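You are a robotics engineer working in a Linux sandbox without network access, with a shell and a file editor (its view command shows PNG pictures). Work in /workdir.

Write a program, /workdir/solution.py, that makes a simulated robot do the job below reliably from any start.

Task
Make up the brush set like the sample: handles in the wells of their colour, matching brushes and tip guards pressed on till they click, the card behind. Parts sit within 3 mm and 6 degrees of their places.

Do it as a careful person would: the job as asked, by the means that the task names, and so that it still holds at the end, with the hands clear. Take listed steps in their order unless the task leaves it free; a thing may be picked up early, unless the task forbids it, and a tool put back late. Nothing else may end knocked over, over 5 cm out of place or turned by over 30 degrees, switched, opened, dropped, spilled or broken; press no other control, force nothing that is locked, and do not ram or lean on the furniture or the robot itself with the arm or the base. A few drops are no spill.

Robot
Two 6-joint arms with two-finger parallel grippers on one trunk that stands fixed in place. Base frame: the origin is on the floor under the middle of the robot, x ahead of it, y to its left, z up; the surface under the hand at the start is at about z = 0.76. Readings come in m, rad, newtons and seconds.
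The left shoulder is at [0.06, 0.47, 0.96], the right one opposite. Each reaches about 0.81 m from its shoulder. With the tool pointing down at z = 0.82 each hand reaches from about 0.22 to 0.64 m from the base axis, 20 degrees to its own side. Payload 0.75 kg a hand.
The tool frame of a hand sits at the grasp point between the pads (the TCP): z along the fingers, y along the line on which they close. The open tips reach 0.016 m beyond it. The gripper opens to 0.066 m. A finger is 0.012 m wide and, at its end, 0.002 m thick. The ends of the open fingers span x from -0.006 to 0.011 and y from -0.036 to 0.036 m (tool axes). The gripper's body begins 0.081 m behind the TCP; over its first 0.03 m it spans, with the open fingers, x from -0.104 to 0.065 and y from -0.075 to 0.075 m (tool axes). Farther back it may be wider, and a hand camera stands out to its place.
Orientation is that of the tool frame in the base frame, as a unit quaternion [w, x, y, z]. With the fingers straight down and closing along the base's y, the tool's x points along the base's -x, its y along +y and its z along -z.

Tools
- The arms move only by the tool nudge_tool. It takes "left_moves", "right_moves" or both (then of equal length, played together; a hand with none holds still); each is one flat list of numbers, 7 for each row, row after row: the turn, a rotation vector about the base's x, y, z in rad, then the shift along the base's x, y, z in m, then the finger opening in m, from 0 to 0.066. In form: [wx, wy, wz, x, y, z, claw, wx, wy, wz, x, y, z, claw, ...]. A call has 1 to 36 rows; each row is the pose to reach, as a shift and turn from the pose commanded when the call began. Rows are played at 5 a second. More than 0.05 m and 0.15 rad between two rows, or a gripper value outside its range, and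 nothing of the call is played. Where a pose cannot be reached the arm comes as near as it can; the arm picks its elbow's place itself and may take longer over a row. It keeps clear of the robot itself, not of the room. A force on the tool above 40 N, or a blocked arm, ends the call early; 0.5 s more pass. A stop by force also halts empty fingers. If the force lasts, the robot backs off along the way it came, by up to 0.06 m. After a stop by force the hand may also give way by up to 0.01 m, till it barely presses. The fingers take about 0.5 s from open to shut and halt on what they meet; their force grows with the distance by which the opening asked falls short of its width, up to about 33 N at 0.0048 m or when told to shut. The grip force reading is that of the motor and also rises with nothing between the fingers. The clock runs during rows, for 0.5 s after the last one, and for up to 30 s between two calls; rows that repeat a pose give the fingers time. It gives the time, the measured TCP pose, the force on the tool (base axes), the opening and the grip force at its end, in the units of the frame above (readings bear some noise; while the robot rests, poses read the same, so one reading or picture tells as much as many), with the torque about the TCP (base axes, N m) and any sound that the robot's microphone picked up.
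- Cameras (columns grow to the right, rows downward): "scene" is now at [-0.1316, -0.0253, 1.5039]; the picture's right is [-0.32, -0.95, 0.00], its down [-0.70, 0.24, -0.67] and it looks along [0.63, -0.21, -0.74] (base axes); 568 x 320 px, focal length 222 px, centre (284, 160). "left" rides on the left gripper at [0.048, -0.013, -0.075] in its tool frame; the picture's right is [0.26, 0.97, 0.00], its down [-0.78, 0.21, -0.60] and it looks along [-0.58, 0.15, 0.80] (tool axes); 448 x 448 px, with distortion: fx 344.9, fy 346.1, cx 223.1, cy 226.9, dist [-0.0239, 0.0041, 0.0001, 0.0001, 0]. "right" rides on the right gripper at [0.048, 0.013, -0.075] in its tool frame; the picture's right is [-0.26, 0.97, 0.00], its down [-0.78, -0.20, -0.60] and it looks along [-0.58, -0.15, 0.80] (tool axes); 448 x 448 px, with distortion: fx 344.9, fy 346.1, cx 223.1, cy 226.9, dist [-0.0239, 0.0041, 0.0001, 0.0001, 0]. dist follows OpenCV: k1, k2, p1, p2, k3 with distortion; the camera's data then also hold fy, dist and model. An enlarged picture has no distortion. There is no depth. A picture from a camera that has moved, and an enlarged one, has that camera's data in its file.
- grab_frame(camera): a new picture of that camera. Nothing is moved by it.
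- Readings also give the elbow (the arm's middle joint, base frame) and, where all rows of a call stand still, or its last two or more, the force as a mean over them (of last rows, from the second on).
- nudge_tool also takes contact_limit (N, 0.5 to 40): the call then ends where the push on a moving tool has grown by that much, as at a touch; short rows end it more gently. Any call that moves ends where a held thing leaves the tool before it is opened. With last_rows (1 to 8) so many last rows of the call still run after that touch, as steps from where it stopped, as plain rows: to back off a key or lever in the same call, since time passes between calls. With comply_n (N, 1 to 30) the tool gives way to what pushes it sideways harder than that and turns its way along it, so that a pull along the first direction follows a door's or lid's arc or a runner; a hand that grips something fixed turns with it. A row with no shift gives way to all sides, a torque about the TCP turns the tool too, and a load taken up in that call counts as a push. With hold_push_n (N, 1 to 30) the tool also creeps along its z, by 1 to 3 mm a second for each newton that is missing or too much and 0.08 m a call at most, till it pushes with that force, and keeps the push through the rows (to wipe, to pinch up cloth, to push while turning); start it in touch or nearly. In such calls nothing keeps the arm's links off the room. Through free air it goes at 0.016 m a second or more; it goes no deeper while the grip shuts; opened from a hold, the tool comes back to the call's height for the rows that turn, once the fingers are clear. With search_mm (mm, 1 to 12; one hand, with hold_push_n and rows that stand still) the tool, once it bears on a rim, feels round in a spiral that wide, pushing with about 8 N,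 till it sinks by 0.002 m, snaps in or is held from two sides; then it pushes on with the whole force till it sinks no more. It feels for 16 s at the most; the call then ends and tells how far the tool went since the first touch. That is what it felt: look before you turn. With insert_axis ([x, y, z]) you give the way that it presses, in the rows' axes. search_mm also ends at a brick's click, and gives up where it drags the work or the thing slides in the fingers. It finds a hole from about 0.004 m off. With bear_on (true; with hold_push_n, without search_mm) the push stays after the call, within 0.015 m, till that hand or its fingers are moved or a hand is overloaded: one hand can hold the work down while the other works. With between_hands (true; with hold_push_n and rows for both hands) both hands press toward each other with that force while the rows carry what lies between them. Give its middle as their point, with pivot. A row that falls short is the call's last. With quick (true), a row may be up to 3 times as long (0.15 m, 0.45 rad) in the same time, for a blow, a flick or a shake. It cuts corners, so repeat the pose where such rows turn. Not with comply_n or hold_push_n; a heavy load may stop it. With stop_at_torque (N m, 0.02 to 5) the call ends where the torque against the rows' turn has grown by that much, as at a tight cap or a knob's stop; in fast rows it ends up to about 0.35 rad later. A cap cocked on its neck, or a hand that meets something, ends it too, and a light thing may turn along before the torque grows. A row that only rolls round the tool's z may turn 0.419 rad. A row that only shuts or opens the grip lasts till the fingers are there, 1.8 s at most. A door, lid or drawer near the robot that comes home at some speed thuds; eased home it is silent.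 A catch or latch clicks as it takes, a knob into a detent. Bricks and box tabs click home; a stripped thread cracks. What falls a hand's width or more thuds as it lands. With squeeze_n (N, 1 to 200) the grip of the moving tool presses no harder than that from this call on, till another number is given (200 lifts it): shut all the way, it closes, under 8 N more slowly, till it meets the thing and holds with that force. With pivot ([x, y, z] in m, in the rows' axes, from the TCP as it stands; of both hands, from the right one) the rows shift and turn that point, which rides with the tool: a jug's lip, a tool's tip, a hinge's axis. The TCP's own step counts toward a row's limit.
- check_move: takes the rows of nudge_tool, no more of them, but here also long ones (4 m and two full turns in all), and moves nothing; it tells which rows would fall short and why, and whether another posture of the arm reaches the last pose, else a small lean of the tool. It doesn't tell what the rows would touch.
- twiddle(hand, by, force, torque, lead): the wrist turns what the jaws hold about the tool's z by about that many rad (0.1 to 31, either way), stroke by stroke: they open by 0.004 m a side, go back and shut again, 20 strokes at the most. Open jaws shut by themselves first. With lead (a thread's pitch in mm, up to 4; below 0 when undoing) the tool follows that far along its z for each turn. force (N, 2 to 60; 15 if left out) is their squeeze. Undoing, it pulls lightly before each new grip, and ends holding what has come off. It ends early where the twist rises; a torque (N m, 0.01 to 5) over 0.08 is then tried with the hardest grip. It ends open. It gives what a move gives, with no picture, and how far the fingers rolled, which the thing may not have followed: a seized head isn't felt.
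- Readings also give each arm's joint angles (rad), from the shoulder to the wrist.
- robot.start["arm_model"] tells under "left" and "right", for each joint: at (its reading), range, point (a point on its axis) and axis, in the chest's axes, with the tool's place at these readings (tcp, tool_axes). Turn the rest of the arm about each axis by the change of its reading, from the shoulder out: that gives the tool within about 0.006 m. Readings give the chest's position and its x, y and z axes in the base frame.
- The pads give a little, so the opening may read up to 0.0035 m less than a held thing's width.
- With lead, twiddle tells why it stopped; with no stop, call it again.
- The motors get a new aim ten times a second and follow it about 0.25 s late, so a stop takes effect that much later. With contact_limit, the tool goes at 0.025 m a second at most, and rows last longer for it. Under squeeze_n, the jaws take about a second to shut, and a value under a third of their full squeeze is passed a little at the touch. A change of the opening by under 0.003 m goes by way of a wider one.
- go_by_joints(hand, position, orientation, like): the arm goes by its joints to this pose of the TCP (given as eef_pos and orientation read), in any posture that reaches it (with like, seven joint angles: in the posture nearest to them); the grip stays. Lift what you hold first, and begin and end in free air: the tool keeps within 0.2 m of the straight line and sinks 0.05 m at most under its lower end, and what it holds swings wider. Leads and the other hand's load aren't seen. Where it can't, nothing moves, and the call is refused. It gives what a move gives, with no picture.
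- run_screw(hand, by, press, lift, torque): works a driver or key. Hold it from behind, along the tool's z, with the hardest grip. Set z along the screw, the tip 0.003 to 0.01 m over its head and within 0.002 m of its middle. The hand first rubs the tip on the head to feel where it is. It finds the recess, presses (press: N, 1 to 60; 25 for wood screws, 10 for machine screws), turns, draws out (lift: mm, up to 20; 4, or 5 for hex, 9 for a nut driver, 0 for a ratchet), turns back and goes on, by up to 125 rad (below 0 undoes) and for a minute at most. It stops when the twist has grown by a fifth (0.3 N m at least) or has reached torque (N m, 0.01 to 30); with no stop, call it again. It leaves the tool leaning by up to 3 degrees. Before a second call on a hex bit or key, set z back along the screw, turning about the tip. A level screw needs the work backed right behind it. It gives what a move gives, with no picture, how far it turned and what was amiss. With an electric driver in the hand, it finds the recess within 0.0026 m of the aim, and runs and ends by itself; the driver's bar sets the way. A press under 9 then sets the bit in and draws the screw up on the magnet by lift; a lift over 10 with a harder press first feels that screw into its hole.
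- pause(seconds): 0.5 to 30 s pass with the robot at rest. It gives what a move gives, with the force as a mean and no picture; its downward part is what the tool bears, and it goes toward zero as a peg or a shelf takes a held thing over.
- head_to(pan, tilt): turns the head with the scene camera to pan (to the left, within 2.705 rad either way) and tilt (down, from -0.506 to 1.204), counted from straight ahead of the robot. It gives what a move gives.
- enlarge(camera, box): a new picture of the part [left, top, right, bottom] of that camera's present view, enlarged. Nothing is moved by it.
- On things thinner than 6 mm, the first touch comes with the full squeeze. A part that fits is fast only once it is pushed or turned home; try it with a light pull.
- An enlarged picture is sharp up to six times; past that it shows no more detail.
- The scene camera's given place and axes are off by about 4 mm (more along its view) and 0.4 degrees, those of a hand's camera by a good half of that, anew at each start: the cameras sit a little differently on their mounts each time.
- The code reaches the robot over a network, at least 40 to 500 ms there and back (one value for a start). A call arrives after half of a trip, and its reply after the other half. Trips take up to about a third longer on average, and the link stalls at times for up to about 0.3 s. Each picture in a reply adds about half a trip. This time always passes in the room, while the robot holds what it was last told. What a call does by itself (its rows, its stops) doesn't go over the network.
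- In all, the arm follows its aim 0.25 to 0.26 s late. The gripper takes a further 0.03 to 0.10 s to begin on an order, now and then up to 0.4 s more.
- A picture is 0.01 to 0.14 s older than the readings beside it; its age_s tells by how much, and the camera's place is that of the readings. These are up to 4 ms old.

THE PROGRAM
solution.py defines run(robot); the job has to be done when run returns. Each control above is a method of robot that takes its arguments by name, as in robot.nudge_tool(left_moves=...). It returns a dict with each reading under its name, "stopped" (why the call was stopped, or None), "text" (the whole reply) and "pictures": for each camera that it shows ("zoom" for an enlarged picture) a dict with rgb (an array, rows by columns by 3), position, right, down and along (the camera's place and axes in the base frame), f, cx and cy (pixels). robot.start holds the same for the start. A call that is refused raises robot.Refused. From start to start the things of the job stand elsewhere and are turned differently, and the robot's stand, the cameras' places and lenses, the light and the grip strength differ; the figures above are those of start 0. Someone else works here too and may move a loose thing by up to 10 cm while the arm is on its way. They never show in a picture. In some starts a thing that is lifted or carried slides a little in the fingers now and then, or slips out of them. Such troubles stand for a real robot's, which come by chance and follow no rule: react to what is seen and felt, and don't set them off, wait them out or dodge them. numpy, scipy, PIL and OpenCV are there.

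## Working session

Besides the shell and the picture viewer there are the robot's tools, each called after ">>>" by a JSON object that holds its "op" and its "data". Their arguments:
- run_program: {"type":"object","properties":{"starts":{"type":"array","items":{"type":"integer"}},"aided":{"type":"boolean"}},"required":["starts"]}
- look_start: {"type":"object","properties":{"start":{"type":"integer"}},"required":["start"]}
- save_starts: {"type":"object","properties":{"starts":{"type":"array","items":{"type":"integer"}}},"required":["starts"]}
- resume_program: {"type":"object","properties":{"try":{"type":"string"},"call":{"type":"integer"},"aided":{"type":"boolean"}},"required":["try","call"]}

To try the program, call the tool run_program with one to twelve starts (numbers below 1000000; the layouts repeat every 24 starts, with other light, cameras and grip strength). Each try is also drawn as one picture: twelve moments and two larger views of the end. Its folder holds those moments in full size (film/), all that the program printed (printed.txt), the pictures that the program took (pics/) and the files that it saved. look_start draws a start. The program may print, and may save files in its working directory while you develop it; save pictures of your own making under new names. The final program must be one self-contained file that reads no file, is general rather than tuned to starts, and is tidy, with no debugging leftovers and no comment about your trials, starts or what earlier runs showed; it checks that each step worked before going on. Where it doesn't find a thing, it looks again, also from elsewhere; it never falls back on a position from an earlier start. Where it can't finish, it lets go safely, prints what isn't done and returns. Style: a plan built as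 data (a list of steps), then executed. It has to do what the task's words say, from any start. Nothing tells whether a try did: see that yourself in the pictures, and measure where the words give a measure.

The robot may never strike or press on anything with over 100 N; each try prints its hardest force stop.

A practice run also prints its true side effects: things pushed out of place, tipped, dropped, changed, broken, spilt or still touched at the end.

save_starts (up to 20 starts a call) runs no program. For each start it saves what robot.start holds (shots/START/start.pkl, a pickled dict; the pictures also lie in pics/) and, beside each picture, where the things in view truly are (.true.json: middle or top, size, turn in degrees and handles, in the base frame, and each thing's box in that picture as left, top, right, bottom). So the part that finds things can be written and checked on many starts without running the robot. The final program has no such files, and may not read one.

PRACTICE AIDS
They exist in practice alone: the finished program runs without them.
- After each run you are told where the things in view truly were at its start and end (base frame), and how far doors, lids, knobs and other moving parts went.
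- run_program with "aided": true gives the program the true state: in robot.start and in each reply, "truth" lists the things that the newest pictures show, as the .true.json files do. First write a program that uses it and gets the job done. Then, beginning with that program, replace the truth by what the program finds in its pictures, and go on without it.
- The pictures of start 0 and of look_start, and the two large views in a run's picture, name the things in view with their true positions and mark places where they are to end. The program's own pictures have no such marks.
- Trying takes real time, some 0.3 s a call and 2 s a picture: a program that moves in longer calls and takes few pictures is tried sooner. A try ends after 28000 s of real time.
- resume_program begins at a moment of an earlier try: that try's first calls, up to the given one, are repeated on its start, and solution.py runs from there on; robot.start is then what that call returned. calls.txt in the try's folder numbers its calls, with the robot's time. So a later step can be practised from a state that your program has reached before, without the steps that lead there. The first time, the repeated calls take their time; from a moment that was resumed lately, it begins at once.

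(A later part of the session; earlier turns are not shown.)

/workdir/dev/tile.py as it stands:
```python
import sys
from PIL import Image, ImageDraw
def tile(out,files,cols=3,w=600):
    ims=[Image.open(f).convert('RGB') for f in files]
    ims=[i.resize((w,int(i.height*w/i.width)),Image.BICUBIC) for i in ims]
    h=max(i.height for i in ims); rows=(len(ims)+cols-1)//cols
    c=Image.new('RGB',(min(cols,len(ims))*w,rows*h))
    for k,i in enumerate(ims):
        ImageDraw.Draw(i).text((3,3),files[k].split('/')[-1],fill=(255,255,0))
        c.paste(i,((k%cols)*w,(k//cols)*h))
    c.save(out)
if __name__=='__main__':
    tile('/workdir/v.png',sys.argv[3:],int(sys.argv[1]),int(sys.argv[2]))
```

```bash
cd /workdir; for s in 0 3 5 7; do echo == $s; cat runs/010_start$s/log.txt | cut -c1-220; done
```

```text
== 0
  10.1 #10 view right 0.7097 [0.9,-0.1,0.4,-2.7,-3.0,-3.7]
  13.0 #12 view right 1.026 [1.2,-0.2,0.6,-3.0,-2.8,-3.2]
  17.4 #14 view right 1.136 [1.2,-0.2,0.4,-3.0,-2.8,-3.4]
  19.8 #16 view right 1.074 [1.1,0.1,-0.2,-3.0,-2.5,-3.5]
  29.2 #19 view left 0.9644 [0.4,0.5,-0.4,-2.7,-1.0,-0.5]
  31.4 #21 view left 0.9555 [0.6,0.6,-0.8,-3.2,-0.3,-0.2]
  34.8 #23 view left 0.9609 [0.7,0.5,-0.7,-3.3,-0.2,-0.0]
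  40.5 #24   plan red handle right 35 5.322 [0.6,4.4]
  40.5 #24   plan red handle right 45 3.691 [0.8,4.7]
  40.5 #24   plan red handle right 60 4.049 [0.6,4.7]
  40.5 #24   plan red handle left 15 0.2748 [4.1]
  40.5 #24   plan red handle left 25 0.4372 [4.2]
  40.5 #24   plan red handle left 5 0.216 [4.1]
  40.5 #24   plan red handle left 35 1.073 [4.6]
  40.5 #24   plan red handle left 45 1.398 [4.8]
  40.5 #24   plan red handle left 60 1.353 [4.6]
  40.5 #24   plan yellow handle left 15 0.1303 [4.1]
  40.5 #24   plan yellow handle left 25 0.3656 [4.2]
  40.5 #24   plan yellow handle left 5 0.1857 [4.1]
  40.5 #24   plan yellow handle left 35 0.6959 [4.6]
  40.5 #24   plan yellow handle left 45 0.8966 [1.2,4.8]
  40.5 #24   plan yellow handle left 60 0.4283 [1.3,4.6]
  40.5 #24   plan green handle right 25 0.8621 [0.3,4.0]
  40.5 #24   plan green handle right 35 0.05533 [0.7,4.4]
  40.5 #24   plan green handle left 15 0.2529 [4.1]
  40.5 #24   plan green handle left 25 0.3842 [4.2]
  40.5 #24   plan green handle left 5 0.8881 [4.1]
  40.5 #24   plan green handle left 35 0.8773 [0.6,4.6]
  40.5 #24   plan blue handle left 15 0.3097 [3.8,4.1]
  40.5 #24   plan blue handle left 25 0.4947 [0.4,4.2]
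  40.5 #24   plan blue handle left 5 0.2198 [4.1]
  40.5 #24   plan blue handle left 35 1.025 [0.1,4.6]
  51.5 #26 sight blue handle [0.4599,0.1616,0.7694] [4.9,4.6,0.4,-0.8,0.0,0.0]
  56.5 #30 sight blue handle [0.4600,0.1613,0.7697] [0.1,-0.2,0.3,-0.3,0.0,-0.0]
  58.1 #31   at err [2.1,-1.5,2.9,-0.4,-0.6,0.3] w38.0 F [-1.0,0.5,0.9] 
  59.5 #32   shut err [2.1,-1.5,2.5,-0.4,-0.6,0.2] w19.1 F [-2.8,1.2,2.0] 
  60.8 #33   up err [-1.3,1.0,-3.7,0.3,0.4,0.1] w19.1 F [-0.1,0.1,-5.0] 
  60.8 #34 held blue handle [0.0,1.0,2.2,0.8,-1.4,-0.2] 0.0191
  65.8 #36 held blue handle [2.1,-0.2,0.7,0.5,1.7,-0.3] 0.0191
  65.8 #36 stand [-0.6,2.3,-1.9,0.2,0.3,-0.0] 0.5588
  76.5 #42   over err [1.3,-0.7,1.9,-0.4,-0.2,-0.0] w19.1 F [1.5,-1.7,3.2] off [1.6,-1.2,5.9]
  76.5 #43 held blue handle [-0.7,0.1,-0.7,-0.1,0.2,0.1] 0.0191
  76.5 #43 stand [0.2,-0.3,1.6,-0.1,-0.1,-0.0] 0.8495
  76.5 #43   seen err [1.3,-0.7,1.9,-0.4,-0.2,-0.0] w19.1 F [1.5,-1.7,3.2] off [1.5,-1.2,5.4]
  80.3 #45   again err [-0.5,0.2,0.8,0.2,-0.1,0.2] w19.1 F [0.9,-2.1,3.2] off [-0.4,0.4,4.8]
  81.9 #46   entered err [0.4,-0.4,1.7,0.1,-0.2,0.2] w19.1 F [0.4,-2.3,2.3] off [0.6,-0.3,-6.3]
  83.5 #47   down err [-0.0,-0.1,2.2,0.0,-0.1,0.0] w19.1 F [1.3,-1.5,2.0] off [0.2,-0.0,-25.8]
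  84.7 #48   press 4 err [0.2,0.5,-2.5,-0.1,0.0,-0.1] w19.1 F [3.3,-5.3,8.2] off [0.2,0.3,-30.5]
  85.9 #49   eased err [0.0,0.7,-2.3,0.2,0.2,0.3] w19.0 F [-0.8,2.6,0.9] off [-0.3,1.1,-30.3]
  89.5 #53 sight blue handle [0.3512,-0.1014,0.7679] [0.3,-1.2,2.3,0.3,0.2,-0.1]
  89.5 #53 fitted blue handle [0.2,-0.1,-0.1,-0.7,0.9,-139.6]
  89.5 #53   plan red handle left 15 0.09618 [4.1]
  89.5 #53   plan red handle left 25 0.06909 [4.2]
  89.5 #53   plan red handle left 5 0.1811 [4.1]
  89.5 #53   plan red handle left 35 0.6366 [4.6]
  89.5 #53   plan red handle left 45 1.23 [4.8]
  89.5 #53   plan red handle left 60 0.6485 [4.6]
  89.5 #53   plan yellow handle left 15 0.05233 [4.1]
  89.5 #53   plan yellow handle left 25 0.3656 [4.2]
  89.5 #53   plan yellow handle left 5 0.1139 [4.1]
  89.5 #53   plan yellow handle left 35 0.6851 [4.6]
  89.5 #53   plan yellow handle left 45 0.8956 [1.2,4.8]
  89.5 #53   plan yellow handle left 60 0.417 [1.3,4.6]
  89.5 #53   plan green handle left 15 0.2529 [4.1]
  89.5 #53   plan green handle left 25 0.3842 [4.2]
  89.5 #53   plan green handle left 5 0.8881 [4.1]
  89.5 #53   plan green handle left 35 0.8773 [4.1,4.6]
  89.5 #53   plan green handle left 45 0.8631 [3.4,4.8]
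  89.5 #53   plan green handle left 60 0.9881 [4.2,4.6]
  97.4 #55 sight yellow handle [0.4560,0.2167,0.7700] [1.0,5.7,1.0,-0.3,0.3,-0.1]
 104.1 #60 sight yellow handle [0.4560,0.2167,0.7699] [-0.0,-0.1,-0.1,0.0,0.0,-0.0]
 105.5 #61   at err [0.3,0.6,0.7,0.1,-0.1,0.1] w38.0 F [-5.1,3.3,1.4] 
 106.9 #62   shut err [1.6,0.2,0.9,-0.1,-0.4,-0.1] w18.7 F [-4.4,2.5,1.7] 
 108.3 #63   up err [-0.9,1.8,-2.5,0.6,0.4,0.4] w18.7 F [-0.6,-0.1,-4.7] 
 108.3 #64 held yellow handle [-0.9,0.4,0.2,1.3,-0.1,-0.3] 0.0187
 111.9 #66 held yellow handle [-0.2,-0.3,1.3,-0.0,-0.4,0.0] 0.0187
 114.1 #67   down err [-1.2,-0.6,3.9,-0.1,-0.2,-0.2] w18.7 F [-2.0,1.7,5.1] 
 117.9 #71 sight yellow handle [0.3374,0.0317,0.7696] [-0.7,0.4,1.2,0.3,0.7,0.1]
 117.9 #71   plan red handle left 15 0.09618 [7.6]
 117.9 #71   plan red handle left 25 0.06909 [7.7]
 117.9 #71   plan red handle left 5 0.1811 [7.6]
 117.9 #71   plan red handle left 35 0.5447 [7.8]
 117.9 #71   plan red handle left 45 0.8096 [8.0]
 117.9 #71   plan red handle left 60 0.6339 [8.1]
 117.9 #71   plan yellow handle left 45 0.8269 [1.2]
 117.9 #71   plan yellow handle left 60 0.565 [1.3]
 117.9 #71   plan green handle right 60 5.917 [1.3]
 117.9 #71   plan green handle left 15 0.2529 [7.6]
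 117.9 #71   plan green handle left 25 0.3842 [7.7]
 117.9 #71   plan green handle left 5 0.8881 [7.6]
 117.9 #71   plan green handle left 35 0.8773 [4.1,7.8]
 117.9 #71   plan green handle left 45 2.304 [3.4,8.0]
 117.9 #71   plan green handle left 60 3.656 [4.2,8.1]
 125.5 #73 sight yellow handle [0.3374,0.0296,0.7687] [-0.0,-2.1,-0.9,-0.7,-0.2,-0.1]
 130.5 #77 sight yellow handle [0.3375,0.0300,0.7691] [0.1,0.4,0.4,-0.1,-0.1,-0.0]
 131.9 #78   at err [-0.1,-1.2,0.1,0.1,0.2,-0.1] w37.7 F [-2.8,5.2,2.3] 
 133.3 #79   shut err [0.2,-1.6,0.5,-0.1,0.2,0.1] w18.6 F [-2.6,6.3,1.9] 
 134.7 #80   up err [0.1,1.3,-5.5,0.6,0.2,0.6] w18.6 F [-0.3,1.3,-5.2] 
 134.7 #81 held yellow handle [-0.5,-0.5,-0.3,-0.5,-0.1,0.4] 0.0186
 141.3 #83 held yellow handle [1.3,0.3,-1.1,-0.0,1.1,0.0] 0.0186
 141.3 #83 stand [-0.3,-1.2,-0.3,0.0,0.1,-0.1] 0.267
 141.3 #83 Traceback (most recent call last):
  File "/workdir/dev/ex3.py", line 30, in go
    for c in COLOURS: j.fit_one(kind)
                      ~~~~~~~~~^^^^^^
  File "/workdir/src/j_job.py", line 182, in fit_one
    return self.insert(arm, direct[0][2])
           ~~~~~~~~~~~^^^^^^^^^^^^^^^^^^^
  File "/workdir/src/j_job.py", line 148, in insert
    self.sight_mouth(arm, part, pic)
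    ~~~~~~~~~~~~~~~~^^^^^^^^^^^^^^^^
  File "/workdir/src/j_job.py", line 124, in sight_mouth
    self.sight_stand(pic)
    ~~~~~~~~~~~~~~~~^^^^^
  File "/workdir/src/g_cell.py", line 108, in sight_stand
    raise Setback("the stand is not where it was")
core.Setback: the stand is not where it was

== 3
  10.6 #10 view right 0.6017 [-0.6,-0.1,-0.1,1.8,-1.1,3.7]
  13.4 #12 view right 0.858 [0.0,-0.2,-0.0,1.4,-0.7,4.4]
  17.6 #14 view right 1.088 [-0.1,-0.3,0.2,1.3,-1.0,4.2]
  20.2 #16 view right 1.241 [-0.2,0.1,-0.2,1.4,-1.0,4.1]
  29.3 #19 view left 1.238 [-0.3,0.3,0.1,-0.5,-0.4,0.0]
  31.8 #21 view left 1.232 [-0.2,0.1,-0.0,-0.6,0.3,0.2]
  35.2 #23 view left False [-0.2,0.1,-0.0,-0.6,0.3,0.2]
  40.1 #24   plan red handle right 60 6.124 [0.8,4.8]
  40.1 #24   plan red handle left 15 0.2944 [4.1]
  40.1 #24   plan red handle left 25 0.4829 [4.1]
  40.1 #24   plan red handle left 5 0.222 [4.1]
  40.1 #24   plan red handle left 35 1.378 [0.8,4.6]
  40.1 #24   plan red handle left 45 1.549 [0.5,4.8]
  40.1 #24   plan yellow handle left 15 0.1008 [4.1]
  40.1 #24   plan yellow handle left 25 0.3523 [1.7,4.1]
  40.1 #24   plan yellow handle left 5 0.1712 [4.1]
  40.1 #24   plan yellow handle left 35 0.667 [0.1,4.6]
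  40.1 #24   plan green handle right 35 0.6949 [0.6,4.4]
  40.1 #24   plan green handle left 15 0.2796 [3.7,4.1]
  40.1 #24   plan green handle left 25 0.4298 [0.4,4.1]
  40.1 #24   plan green handle left 5 1.266 [4.1]
  40.1 #24   plan green handle left 35 0.9347 [0.1,4.6]
  40.1 #24   plan blue handle left 15 0.3245 [1.5,4.1]
  40.1 #24   plan blue handle left 25 0.5429 [0.1,4.1]
  40.1 #24   plan blue handle left 5 0.2175 [4.1]
  49.5 #26 sight blue handle [0.4751,0.1783,0.7689] [1.1,3.3,-0.1,-0.6,-0.2,-0.1]
  53.2 #29 sight blue handle [0.4754,0.1775,0.7690] [0.4,-0.8,0.1,-0.5,-0.2,0.2]
  54.7 #30   at err [0.1,0.4,1.4,0.2,-0.2,-0.1] w38.0 F [-5.2,1.8,2.8] 
  56.1 #31   shut err [0.4,0.2,1.5,0.1,-0.2,-0.2] w19.0 F [-5.7,2.7,1.4] 
  57.6 #32   up err [-2.5,1.4,-3.8,0.6,0.6,0.0] w19.0 F [1.4,-1.1,-5.0] 
  57.6 #33 held blue handle [0.9,-0.5,0.9,0.7,-0.1,-0.4] 0.019
  62.1 #35 held blue handle [-0.1,-0.5,1.3,0.1,0.6,-0.2] 0.019
  62.1 #35 stand [0.5,0.7,0.2,-0.0,-0.0,-0.1] 0.7122
  71.3 #40   over err [0.1,-0.4,-0.3,0.1,0.1,0.3] w19.0 F [0.3,-1.1,1.2] off [0.0,-0.3,3.7]
  71.3 #41 held blue handle [0.4,0.4,-0.4,-0.1,0.0,0.0] 0.019
  71.3 #41 stand [-0.0,0.4,0.1,0.0,0.1,-0.0] 0.8158
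  71.3 #41   seen err [0.1,-0.4,-0.3,0.1,0.1,0.3] w19.0 F [0.3,-1.1,1.2] off [0.4,-0.1,3.6]
  73.0 #42   entered err [0.4,-0.2,0.4,0.0,-0.2,0.4] w19.0 F [-1.1,1.1,2.3] off [0.6,-0.2,-7.6]
  74.7 #43   down err [0.7,-0.7,1.8,-0.1,-0.1,0.2] w19.0 F [0.5,-1.1,2.5] off [0.8,-0.8,-26.2]
  75.9 #44   press 4 err [0.4,-0.0,-2.3,0.1,0.2,-0.1] w19.0 F [1.6,-4.7,6.3] off [0.1,0.1,-30.3]
  77.2 #45   eased err [0.5,0.2,-2.2,0.1,0.3,0.2] w18.9 F [2.3,-4.7,2.5] off [0.0,0.4,-30.2]
  81.1 #49 sight blue handle [0.3468,-0.0845,0.7681] [-0.1,-0.1,1.9,0.0,-0.2,-0.0]
  81.1 #49 fitted blue handle [-0.1,0.2,-0.3,0.6,-0.3,170.4]
  81.1 #49   plan red handle left 15 0.105 [4.1]
  81.1 #49   plan red handle left 25 0.03556 [4.1]
  81.1 #49   plan red handle left 5 0.1843 [4.1]
  81.1 #49   plan red handle left 35 0.5639 [0.8,4.6]
  81.1 #49   plan yellow handle left 15 0.04883 [4.1]
  81.1 #49   plan yellow handle left 25 0.3523 [1.6,4.1]
  81.1 #49   plan yellow handle left 5 0.1254 [4.1]
  81.1 #49   plan yellow handle left 35 0.667 [0.1,4.6]
  81.1 #49   plan green handle left 15 0.2796 [7.0,4.1]
  81.1 #49   plan green handle left 25 0.4298 [3.2,4.1]
  81.1 #49   plan green handle left 5 1.266 [4.1]
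  81.1 #49   plan green handle left 35 0.9347 [2.3,4.6]
  87.7 #51 sight yellow handle [0.4690,0.2336,0.7686] [-1.0,4.6,-0.4,0.5,0.5,0.0]
  92.9 #55 sight yellow handle [0.4687,0.2335,0.7684] [-0.3,-0.1,-0.2,-0.3,-0.1,-0.0]
  94.3 #56   at err [0.4,-0.8,-0.4,0.3,0.3,0.1] w38.0 F [-4.1,0.9,2.0] 
  95.8 #57   shut err [1.1,-2.0,0.5,-0.0,-0.2,-0.1] w18.5 F [-2.0,1.2,2.5] 
  97.5 #58   up err [0.0,-1.5,-4.0,0.3,0.8,-0.5] w18.5 F [0.8,-0.9,-4.5] 
  97.5 #59 held yellow handle [-1.0,0.6,1.2,0.1,-0.8,0.0] 0.0185
 102.9 #61 held yellow handle [0.5,0.0,0.3,0.0,1.1,-0.0] 0.0185
 102.9 #61 stand [-0.3,0.2,-0.1,-0.0,0.1,-0.0] 0.6179
 114.2 #67   over err [0.0,0.0,1.5,-0.1,-0.1,0.1] w18.5 F [0.1,-0.3,2.1] off [0.1,-0.1,5.5]
 114.2 #68 held yellow handle [-0.6,0.3,-0.0,-0.1,-0.9,0.1] 0.0185
 114.2 #68 stand [-0.1,0.0,-0.0,-0.0,0.0,-0.0] 0.8047
 114.2 #68   seen err [0.0,0.0,1.5,-0.1,-0.1,0.1] w18.5 F [0.1,-0.3,2.1] off [0.7,-0.4,6.0]
 116.2 #69   entered err [0.2,-0.3,0.6,0.0,-0.1,0.3] w18.5 F [-5.4,7.6,1.4] off [0.3,-0.3,-7.4]
 117.8 #70   down err [1.4,-1.1,0.3,0.3,0.1,0.0] w18.5 F [-1.9,1.5,2.6] off [1.3,-0.7,-27.7]
 119.1 #71   press 4 err [1.3,-0.6,-1.8,0.1,0.1,0.1] w18.5 F [-5.2,5.6,5.5] off [1.2,-0.4,-29.8]
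 120.3 #72   eased err [1.4,-0.9,-1.8,-0.0,0.0,-0.1] w18.5 F [4.1,-5.7,4.8] off [1.4,-0.9,-29.8]
 124.7 #76 sight yellow handle [0.4420,-0.0715,0.7653] [-1.1,0.5,-1.0,-0.0,-0.0,-0.0]
 124.7 #76 fitted yellow handle [0.4,-0.3,-2.8,0.6,0.2,180.0]
 124.7 #76   plan red handle left 15 0.105 [4.1]
 124.7 #76   plan red handle left 25 0.03556 [4.1]
 124.7 #76   plan red handle left 5 0.1843 [4.1]
 124.7 #76   plan red handle left 35 0.5277 [4.6,4.6]
 124.7 #76   plan red handle left 45 0.8023 [2.9,4.8]
 124.7 #76   plan red handle left 60 0.6545 [4.6]
 124.7 #76   plan green handle left 15 0.2796 [6.9,4.1]
 124.7 #76   plan green handle left 25 0.4298 [3.2,4.1]
 124.7 #76   plan green handle left 5 1.266 [4.1]
 124.7 #76   plan green handle left 35 0.9347 [2.4,4.6]
 124.7 #76   plan green handle left 45 0.9202 [2.8,4.8]
 130.1 #78 sight green handle [0.4825,0.0706,0.7682] [0.5,3.6,-0.8,-0.8,-0.2,0.1]
 137.2 #83 sight green handle [0.4827,0.0707,0.7681] [0.2,0.1,-0.0,-0.1,0.0,0.0]
 138.7 #84   at err [-0.1,0.4,0.2,-0.0,-0.1,-0.1] w38.5 F [-5.6,4.1,2.6] 
 140.2 #85   shut err [-0.2,-0.4,0.4,-0.3,-0.0,0.0] w18.9 F [-4.9,3.9,1.2] 
 141.6 #86   up err [-1.3,1.2,-6.8,0.8,0.8,-0.0] w18.9 F [2.4,-2.0,-4.3] 
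 141.6 #87 held green handle [0.5,-0.6,0.8,0.4,0.2,-0.4] 0.0189
 144.4 #89 held green handle [-0.0,-0.3,0.8,-0.0,0.1,-0.1] 0.0189
 144.4 #89 stand [0.3,-0.2,0.1,-0.0,-0.0,-0.0] 0.4698
 155.5 #95   over err [1.0,-0.5,-1.8,0.1,-0.0,-0.1] w18.9 F [1.6,-2.9,2.6] off [1.1,-0.4,2.2]
 155.5 #96 held green handle [0.4,0.4,-0.1,-0.1,0.2,-0.1] 0.0189
 155.5 #96 stand [0.1,0.3,-0.2,0.0,-0.0,0.0] 0.4747
 155.5 #96   seen err [1.0,-0.5,-1.8,0.1,-0.0,-0.1] w18.9 F [1.6,-2.9,2.6] off [1.3,-0.2,2.3]
 165.0 #101   again err [-0.9,1.2,-6.4,0.2,0.3,-0.0] w18.9 F [3.0,-5.1,2.2] off [-1.3,1.5,-2.4]
 166.6 #102   entered err [0.4,-0.7,5.2,-0.3,-0.0,0.0] w18.9 F [-1.7,0.6,2.1] off [0.5,-1.1,-2.8]
 168.3 #103   down err [0.2,-0.8,5.4,-0.3,-0.0,-0.2] w18.9 F [0.1,0.1,2.0] off [0.2,-1.3,-22.6]
 169.5 #104   press 4 err [-0.4,0.3,-2.3,0.2,0.1,-0.1] w18.9 F [-4.9,6.7,2.9] off [-0.5,0.6,-30.3]
 170.7 #105   eased err [0.2,0.1,-0.6,0.2,0.3,-0.1] w18.9 F [2.0,-2.4,1.3] off [-0.1,0.4,-28.6]
 175.1 #109 sight green handle [0.3942,-0.0786,0.7680] [-0.2,-1.3,0.4,0.3,-0.1,-0.0]
 175.1 #109 fitted green handle [-0.3,-0.9,-0.2,0.7,-0.6,170.0]
 175.1 #109   plan red handle left 15 0.08772 [4.1]
 175.1 #109   plan red handle left 25 0.03556 [4.1]
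 175.1 #109   plan red handle left 5 0.1695 [4.1]
 175.1 #109   plan red handle left 35 0.5277 [4.6,4.6]
 175.1 #109   plan red handle left 45 0.8004 [2.9,4.8]
 175.1 #109   plan red handle left 60 0.6545 [2.6,4.6]
 178.7 #111 sight red handle [0.4754,0.1268,0.7684] [-2.6,5.8,-0.6,-0.3,0.0,0.0]
 185.8 #116 sight red handle [0.4760,0.1267,0.7686] [0.6,-0.2,0.3,-0.1,-0.2,-0.0]
 187.3 #117   at err [-1.0,-0.1,-0.4,0.2,0.1,0.2] w37.8 F [-6.5,4.7,1.1] 
 188.7 #118   shut err [0.2,-1.6,-0.1,-0.1,-0.3,-0.2] w18.9 F [-3.2,2.5,0.9] 
 190.2 #119   up err [-2.6,1.0,-7.5,0.7,0.6,-0.1] w18.9 F [1.6,0.2,-4.3] 
 190.2 #120 held red handle [0.1,-0.4,-0.1,-0.1,0.8,0.1] 0.0189
 193.0 #122 held red handle [0.6,0.1,1.0,-0.1,-0.1,0.0] 0.0189
 195.3 #123   down err [-1.5,-1.1,3.4,-0.3,-0.1,-0.1] w18.9 F [-3.5,4.7,3.6] 
 199.4 #127 sight red handle [0.3672,0.0404,0.7683] [0.6,-0.5,0.4,0.5,0.6,0.0]
 199.4 #127   plan red handle left 35 0.533 [4.6]
 199.4 #127   plan red handle left 45 0.8151 [2.9]
 199.4 #127   plan red handle left 60 0.5966 [2.6]
 203.6 #129 sight red handle [0.3671,0.0403,0.7687] [-0.1,-0.1,0.3,-0.3,-0.1,-0.0]
 208.8 #133 sight red handle [0.3670,0.0405,0.7689] [-0.0,0.1,0.3,-0.0,-0.1,-0.0]
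 210.4 #134   at err [-0.8,0.5,1.5,0.1,0.1,0.0] w38.0 F [-2.7,4.5,2.2] 
 212.2 #135   shut err [0.4,-0.3,2.6,-0.2,-0.4,0.2] w18.6 F [-2.6,3.5,3.8] 
 213.7 #136   up err [-0.4,2.5,-6.6,0.9,0.2,0.3] w18.6 F [0.5,-0.5,-5.1] 
 213.7 #137 held red handle [0.1,-0.2,-0.1,0.9,-0.2,-0.6] 0.0186
 219.3 #139 held red handle [0.3,-1.0,1.8,-0.1,0.0,-0.0] 0.0186
 219.3 #139 stand [-0.2,-0.2,-0.1,-0.0,-0.0,-0.0] 0.2215
 219.3 #139 Traceback (most recent call last):
  File "/workdir/dev/ex3.py", line 30, in go
    for c in COLOURS: j.fit_one(kind)
                      ~~~~~~~~~^^^^^^
  File "/workdir/src/j_job.py", line 182, in fit_one
    return self.insert(arm, direct[0][2])
           ~~~~~~~~~~~^^^^^^^^^^^^^^^^^^^
  File "/workdir/src/j_job.py", line 148, in insert
    self.sight_mouth(arm, part, pic)
    ~~~~~~~~~~~~~~~~^^^^^^^^^^^^^^^^
  File "/workdir/src/j_job.py", line 124, in sight_mouth
    self.sight_stand(pic)
    ~~~~~~~~~~~~~~~~^^^^^
  File "/workdir/src/g_cell.py", line 108, in sight_stand
    raise Setback("the stand is not where it was")
core.Setback: the stand is not where it was

== 5
  10.2 #10 view right 0.2854 [-1.0,-0.7,-0.2,3.3,1.4,3.2]
  13.1 #12 view right 0.7316 [-0.7,-0.4,-0.1,3.5,0.5,3.4]
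  17.7 #14 view right 1.034 [-1.0,-0.2,-0.0,3.6,0.3,3.1]
  20.4 #16 view right 0.8988 [-0.9,-0.3,0.3,3.5,0.1,3.2]
  29.4 #19 view left 0.8946 [-0.7,-0.0,0.0,-0.3,2.3,-1.0]
  31.8 #21 view left 1.188 [-0.4,-0.0,-0.2,-0.8,2.6,-0.3]
  35.2 #23 view left False [-0.4,-0.0,-0.2,-0.8,2.6,-0.3]
  40.0 #24   plan red handle right 35 4.156 [0.5,4.5]
  40.0 #24   plan red handle right 45 2.64 [0.8,4.8]
  40.0 #24   plan red handle right 60 2.073 [0.7,4.6]
  40.0 #24   plan red handle left 15 0.205 [4.1]
  40.0 #24   plan red handle left 25 0.332 [4.0]
  40.0 #24   plan red handle left 5 0.4314 [4.4]
  40.0 #24   plan red handle left 35 0.9741 [4.0,4.5]
  40.0 #24   plan red handle left 45 1.513 [0.7,4.8]
  40.0 #24   plan red handle left 60 1.731 [1.1,4.7]
  40.0 #24   plan yellow handle left 15 0.06601 [4.1]
  40.0 #24   plan yellow handle left 25 0.3236 [4.0]
  40.0 #24   plan yellow handle left 5 0.1433 [4.4]
  40.0 #24   plan yellow handle left 35 0.6634 [1.2,4.5]
  40.0 #24   plan yellow handle left 45 0.8797 [0.5,4.8]
  40.0 #24   plan green handle right 15 4.042 [0.1,4.1]
  40.0 #24   plan green handle right 25 0.4389 [0.3,4.0]
  40.0 #24   plan green handle left 15 0.8892 [4.1]
  40.0 #24   plan green handle left 25 0.3061 [3.1,4.0]
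  40.0 #24   plan blue handle left 15 0.2367 [4.1]
  40.0 #24   plan blue handle left 25 0.4064 [1.5,4.0]
  40.0 #24   plan blue handle left 5 0.184 [4.4]
  49.9 #26 sight green handle [0.4702,0.0277,0.7681] [-3.8,5.7,-0.9,-0.1,-0.1,-0.0]
  54.9 #30 sight green handle [0.4706,0.0271,0.7688] [0.4,-0.6,0.7,-0.1,0.1,-0.0]
  56.3 #31   at err [0.2,-0.3,0.4,-0.2,0.1,-0.3] w38.0 F [-8.1,-10.1,0.6] 
  57.7 #32   shut err [0.6,0.2,0.6,0.2,0.1,-0.2] w19.0 F [2.0,1.8,1.6] 
  59.1 #33   up err [-1.2,-2.4,-10.7,-0.9,1.0,-0.2] w19.0 F [1.2,1.5,-4.2] 
  59.1 #34 held green handle [-0.8,0.5,-0.8,-1.0,0.4,0.5] 0.019
  63.3 #36 held green handle [1.0,-0.2,0.2,0.1,-0.4,0.0] 0.019
  63.3 #36 stand [0.2,-0.2,-0.0,-0.0,0.0,0.2] 0.1111
  63.3 #36 Traceback (most recent call last):
  File "/workdir/dev/ex3.py", line 30, in go
    for c in COLOURS: j.fit_one(kind)
                      ~~~~~~~~~^^^^^^
  File "/workdir/src/j_job.py", line 182, in fit_one
    return self.insert(arm, direct[0][2])
           ~~~~~~~~~~~^^^^^^^^^^^^^^^^^^^
  File "/workdir/src/j_job.py", line 148, in insert
    self.sight_mouth(arm, part, pic)
    ~~~~~~~~~~~~~~~~^^^^^^^^^^^^^^^^
  File "/workdir/src/j_job.py", line 124, in sight_mouth
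    self.sight_stand(pic)
    ~~~~~~~~~~~~~~~~^^^^^
  File "/workdir/src/g_cell.py", line 108, in sight_stand
    raise Setback("the stand is not where it was")
core.Setback: the stand is not where it was

== 7
  10.3 #10 view right 0.6038 [0.1,0.1,-0.0,1.8,-0.8,0.1]
  13.4 #12 view right 0.6705 [-0.1,-0.1,0.1,1.9,-0.4,-0.1]
  18.0 #14 view right 0.8654 [-0.1,-0.2,0.0,2.0,-0.2,-0.1]
  20.5 #16 view right 1.099 [-0.1,-0.2,0.2,2.0,-0.4,0.0]
  30.0 #19 view left 1.115 [0.5,0.0,0.2,-1.9,0.7,0.2]
  32.6 #21 view left 1.103 [0.6,0.2,0.1,-2.2,0.6,0.3]
  35.8 #23 view left 1.109 [0.2,0.4,-0.2,-1.7,0.3,-0.4]
  40.9 #24   plan red handle right 35 3.462 [0.6,4.5]
  40.9 #24   plan red handle right 45 2.644 [0.9,4.8]
  40.9 #24   plan red handle right 60 2.871 [0.5,4.7]
  40.9 #24   plan red handle left 15 0.2658 [4.1]
  40.9 #24   plan red handle left 25 0.4206 [4.1]
  40.9 #24   plan red handle left 5 0.2166 [4.2]
  40.9 #24   plan red handle left 35 0.9374 [4.6]
  40.9 #24   plan red handle left 45 1.375 [4.8]
  40.9 #24   plan red handle left 60 1.385 [4.6]
  40.9 #24   plan yellow handle left 15 0.1184 [4.1]
  40.9 #24   plan yellow handle left 25 0.3476 [4.1]
  40.9 #24   plan yellow handle left 5 0.1799 [4.2]
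  40.9 #24   plan yellow handle left 35 0.6796 [4.6]
  40.9 #24   plan yellow handle left 45 0.8904 [3.5,4.8]
  40.9 #24   plan yellow handle left 60 0.4361 [2.3,4.6]
  40.9 #24   plan green handle right 15 2.819 [0.1,4.1]
  40.9 #24   plan green handle right 25 0.2584 [0.2,4.0]
  40.9 #24   plan green handle left 15 0.2864 [4.1]
  40.9 #24   plan green handle left 25 0.3694 [4.1]
  40.9 #24   plan green handle left 5 1.557 [4.2]
  40.9 #24   plan blue handle left 15 0.2971 [3.2,4.1]
  40.9 #24   plan blue handle left 25 0.4775 [0.3,4.1]
  40.9 #24   plan blue handle left 5 0.2155 [4.2]
  51.7 #26 sight green handle [0.4522,0.0382,0.7690] [0.2,5.2,0.0,-0.0,0.1,0.0]
  56.9 #30 sight green handle [0.4525,0.0384,0.7692] [0.3,0.2,0.2,0.1,-0.0,-0.1]
  58.3 #31   at err [0.2,-0.1,-0.7,-0.1,-0.0,-0.1] w38.0 F [-7.1,-8.1,1.0] 
  59.8 #32   shut err [1.6,1.6,-0.3,0.6,-0.1,-0.1] w18.5 F [1.3,1.4,1.8] 
  61.2 #33   up err [-0.1,-2.2,-10.1,-0.8,0.9,-0.3] w18.4 F [2.1,3.2,-4.9] 
  61.2 #34 held green handle [-3.2,0.6,0.7,-0.4,-1.8,0.2] 0.0184
  64.9 #36 held green handle [0.8,-0.3,0.3,0.0,-0.1,-0.0] 0.0184
  64.9 #36 stand [-0.3,0.3,-0.0,0.1,-0.0,-0.0] 0.7746
  76.0 #42   over err [0.2,1.0,0.7,0.0,-0.0,0.1] w18.4 F [-0.1,-0.8,3.0] off [0.2,1.0,4.7]
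  76.0 #43 held green handle [-0.3,-0.1,-0.3,0.1,0.3,-0.0] 0.0184
  76.0 #43 stand [0.1,0.2,0.5,0.1,-0.3,0.0] 0.7487
  76.0 #43   seen err [0.2,1.0,0.7,0.0,-0.0,0.1] w18.4 F [-0.1,-0.8,3.0] off [0.3,0.9,4.7]
  77.9 #44   entered err [-0.6,0.4,-0.2,-0.2,-0.0,0.2] w18.4 F [0.8,-0.1,3.2] off [-0.6,0.2,-8.2]
  79.5 #45   down err [0.1,0.7,-0.0,-0.2,-0.0,-0.1] w18.4 F [1.1,0.4,2.5] off [0.2,0.5,-28.0]
  80.6 #46   press 4 err [-0.2,0.3,-0.8,-0.2,-0.1,0.1] w18.6 F [-0.2,-0.9,5.9] off [-0.1,0.0,-28.8]
  81.6 #47   eased err [-0.2,0.3,-0.7,-0.2,-0.0,-0.1] w18.6 F [1.2,0.5,2.7] off [-0.2,0.1,-28.7]
  85.5 #51 sight green handle [0.4308,-0.1088,0.7676] [0.4,0.6,-0.2,-0.1,0.3,0.1]
  85.5 #51 fitted green handle [0.2,0.5,-0.9,0.2,0.4,-130.1]
  85.5 #51   plan red handle right 35 0.6248 [0.6,4.5]
  85.5 #51   plan red handle left 15 0.2658 [6.3]
  85.5 #51   plan red handle left 25 0.4206 [4.4]
  85.5 #51   plan red handle left 35 0.9374 [4.6]
  85.5 #51   plan yellow handle left 15 0.1184 [6.3]
  85.5 #51   plan yellow handle left 25 0.3476 [4.4]
  85.5 #51   plan yellow handle left 35 0.6796 [4.6]
  85.5 #51   plan blue handle left 15 0.2971 [6.3]
  85.5 #51   plan blue handle left 25 0.4775 [4.4]
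  85.5 #51   plan blue handle left 35 1.008 [4.6]
  91.4 #53 sight red handle [0.4513,0.0916,0.7698] [-0.7,4.6,0.8,0.3,-0.1,-0.0]
  96.7 #57 sight red handle [0.4512,0.0913,0.7701] [-0.1,-0.2,0.3,-0.0,-0.0,0.1]
  98.4 #58   at err [0.4,-0.8,-0.5,0.1,0.0,-0.1] w37.6 F [-6.5,-10.7,2.2] 
  99.8 #59   shut err [1.3,0.2,-0.5,-0.2,-0.0,-0.2] w18.5 F [-7.1,-11.0,0.7] 
 101.2 #60   up err [0.1,-2.0,-11.3,-0.6,0.8,0.1] w18.4 F [0.7,1.5,-4.0] 
 101.2 #61 held red handle [-1.4,-0.4,2.2,-0.1,-1.8,0.1] 0.0184
 106.2 #63 held red handle [0.8,-0.0,-1.9,0.1,0.1,-0.2] 0.0184
 106.2 #63 stand [-0.0,-0.6,-0.1,0.0,0.0,0.0] 0.2407
 106.2 #63 Traceback (most recent call last):
  File "/workdir/dev/ex3.py", line 30, in go
    for c in COLOURS: j.fit_one(kind)
                      ~~~~~~~~~^^^^^^
  File "/workdir/src/j_job.py", line 182, in fit_one
    return self.insert(arm, direct[0][2])
           ~~~~~~~~~~~^^^^^^^^^^^^^^^^^^^
  File "/workdir/src/j_job.py", line 148, in insert
    self.sight_mouth(arm, part, pic)
    ~~~~~~~~~~~~~~~~^^^^^^^^^^^^^^^^
  File "/workdir/src/j_job.py", line 124, in sight_mouth
    self.sight_stand(pic)
    ~~~~~~~~~~~~~~~~^^^^^
  File "/workdir/src/g_cell.py", line 108, in sight_stand
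    raise Setback("the stand is not where it was")
core.Setback: the stand is not where it was
```

```bash
cd /workdir; python3 dev/tile.py 2 700 $(for s in 0 3 5 7; do ls runs/010_start$s/fits/*.jpg | tail -4 | head -1; done)
```

```text
(no output)
```

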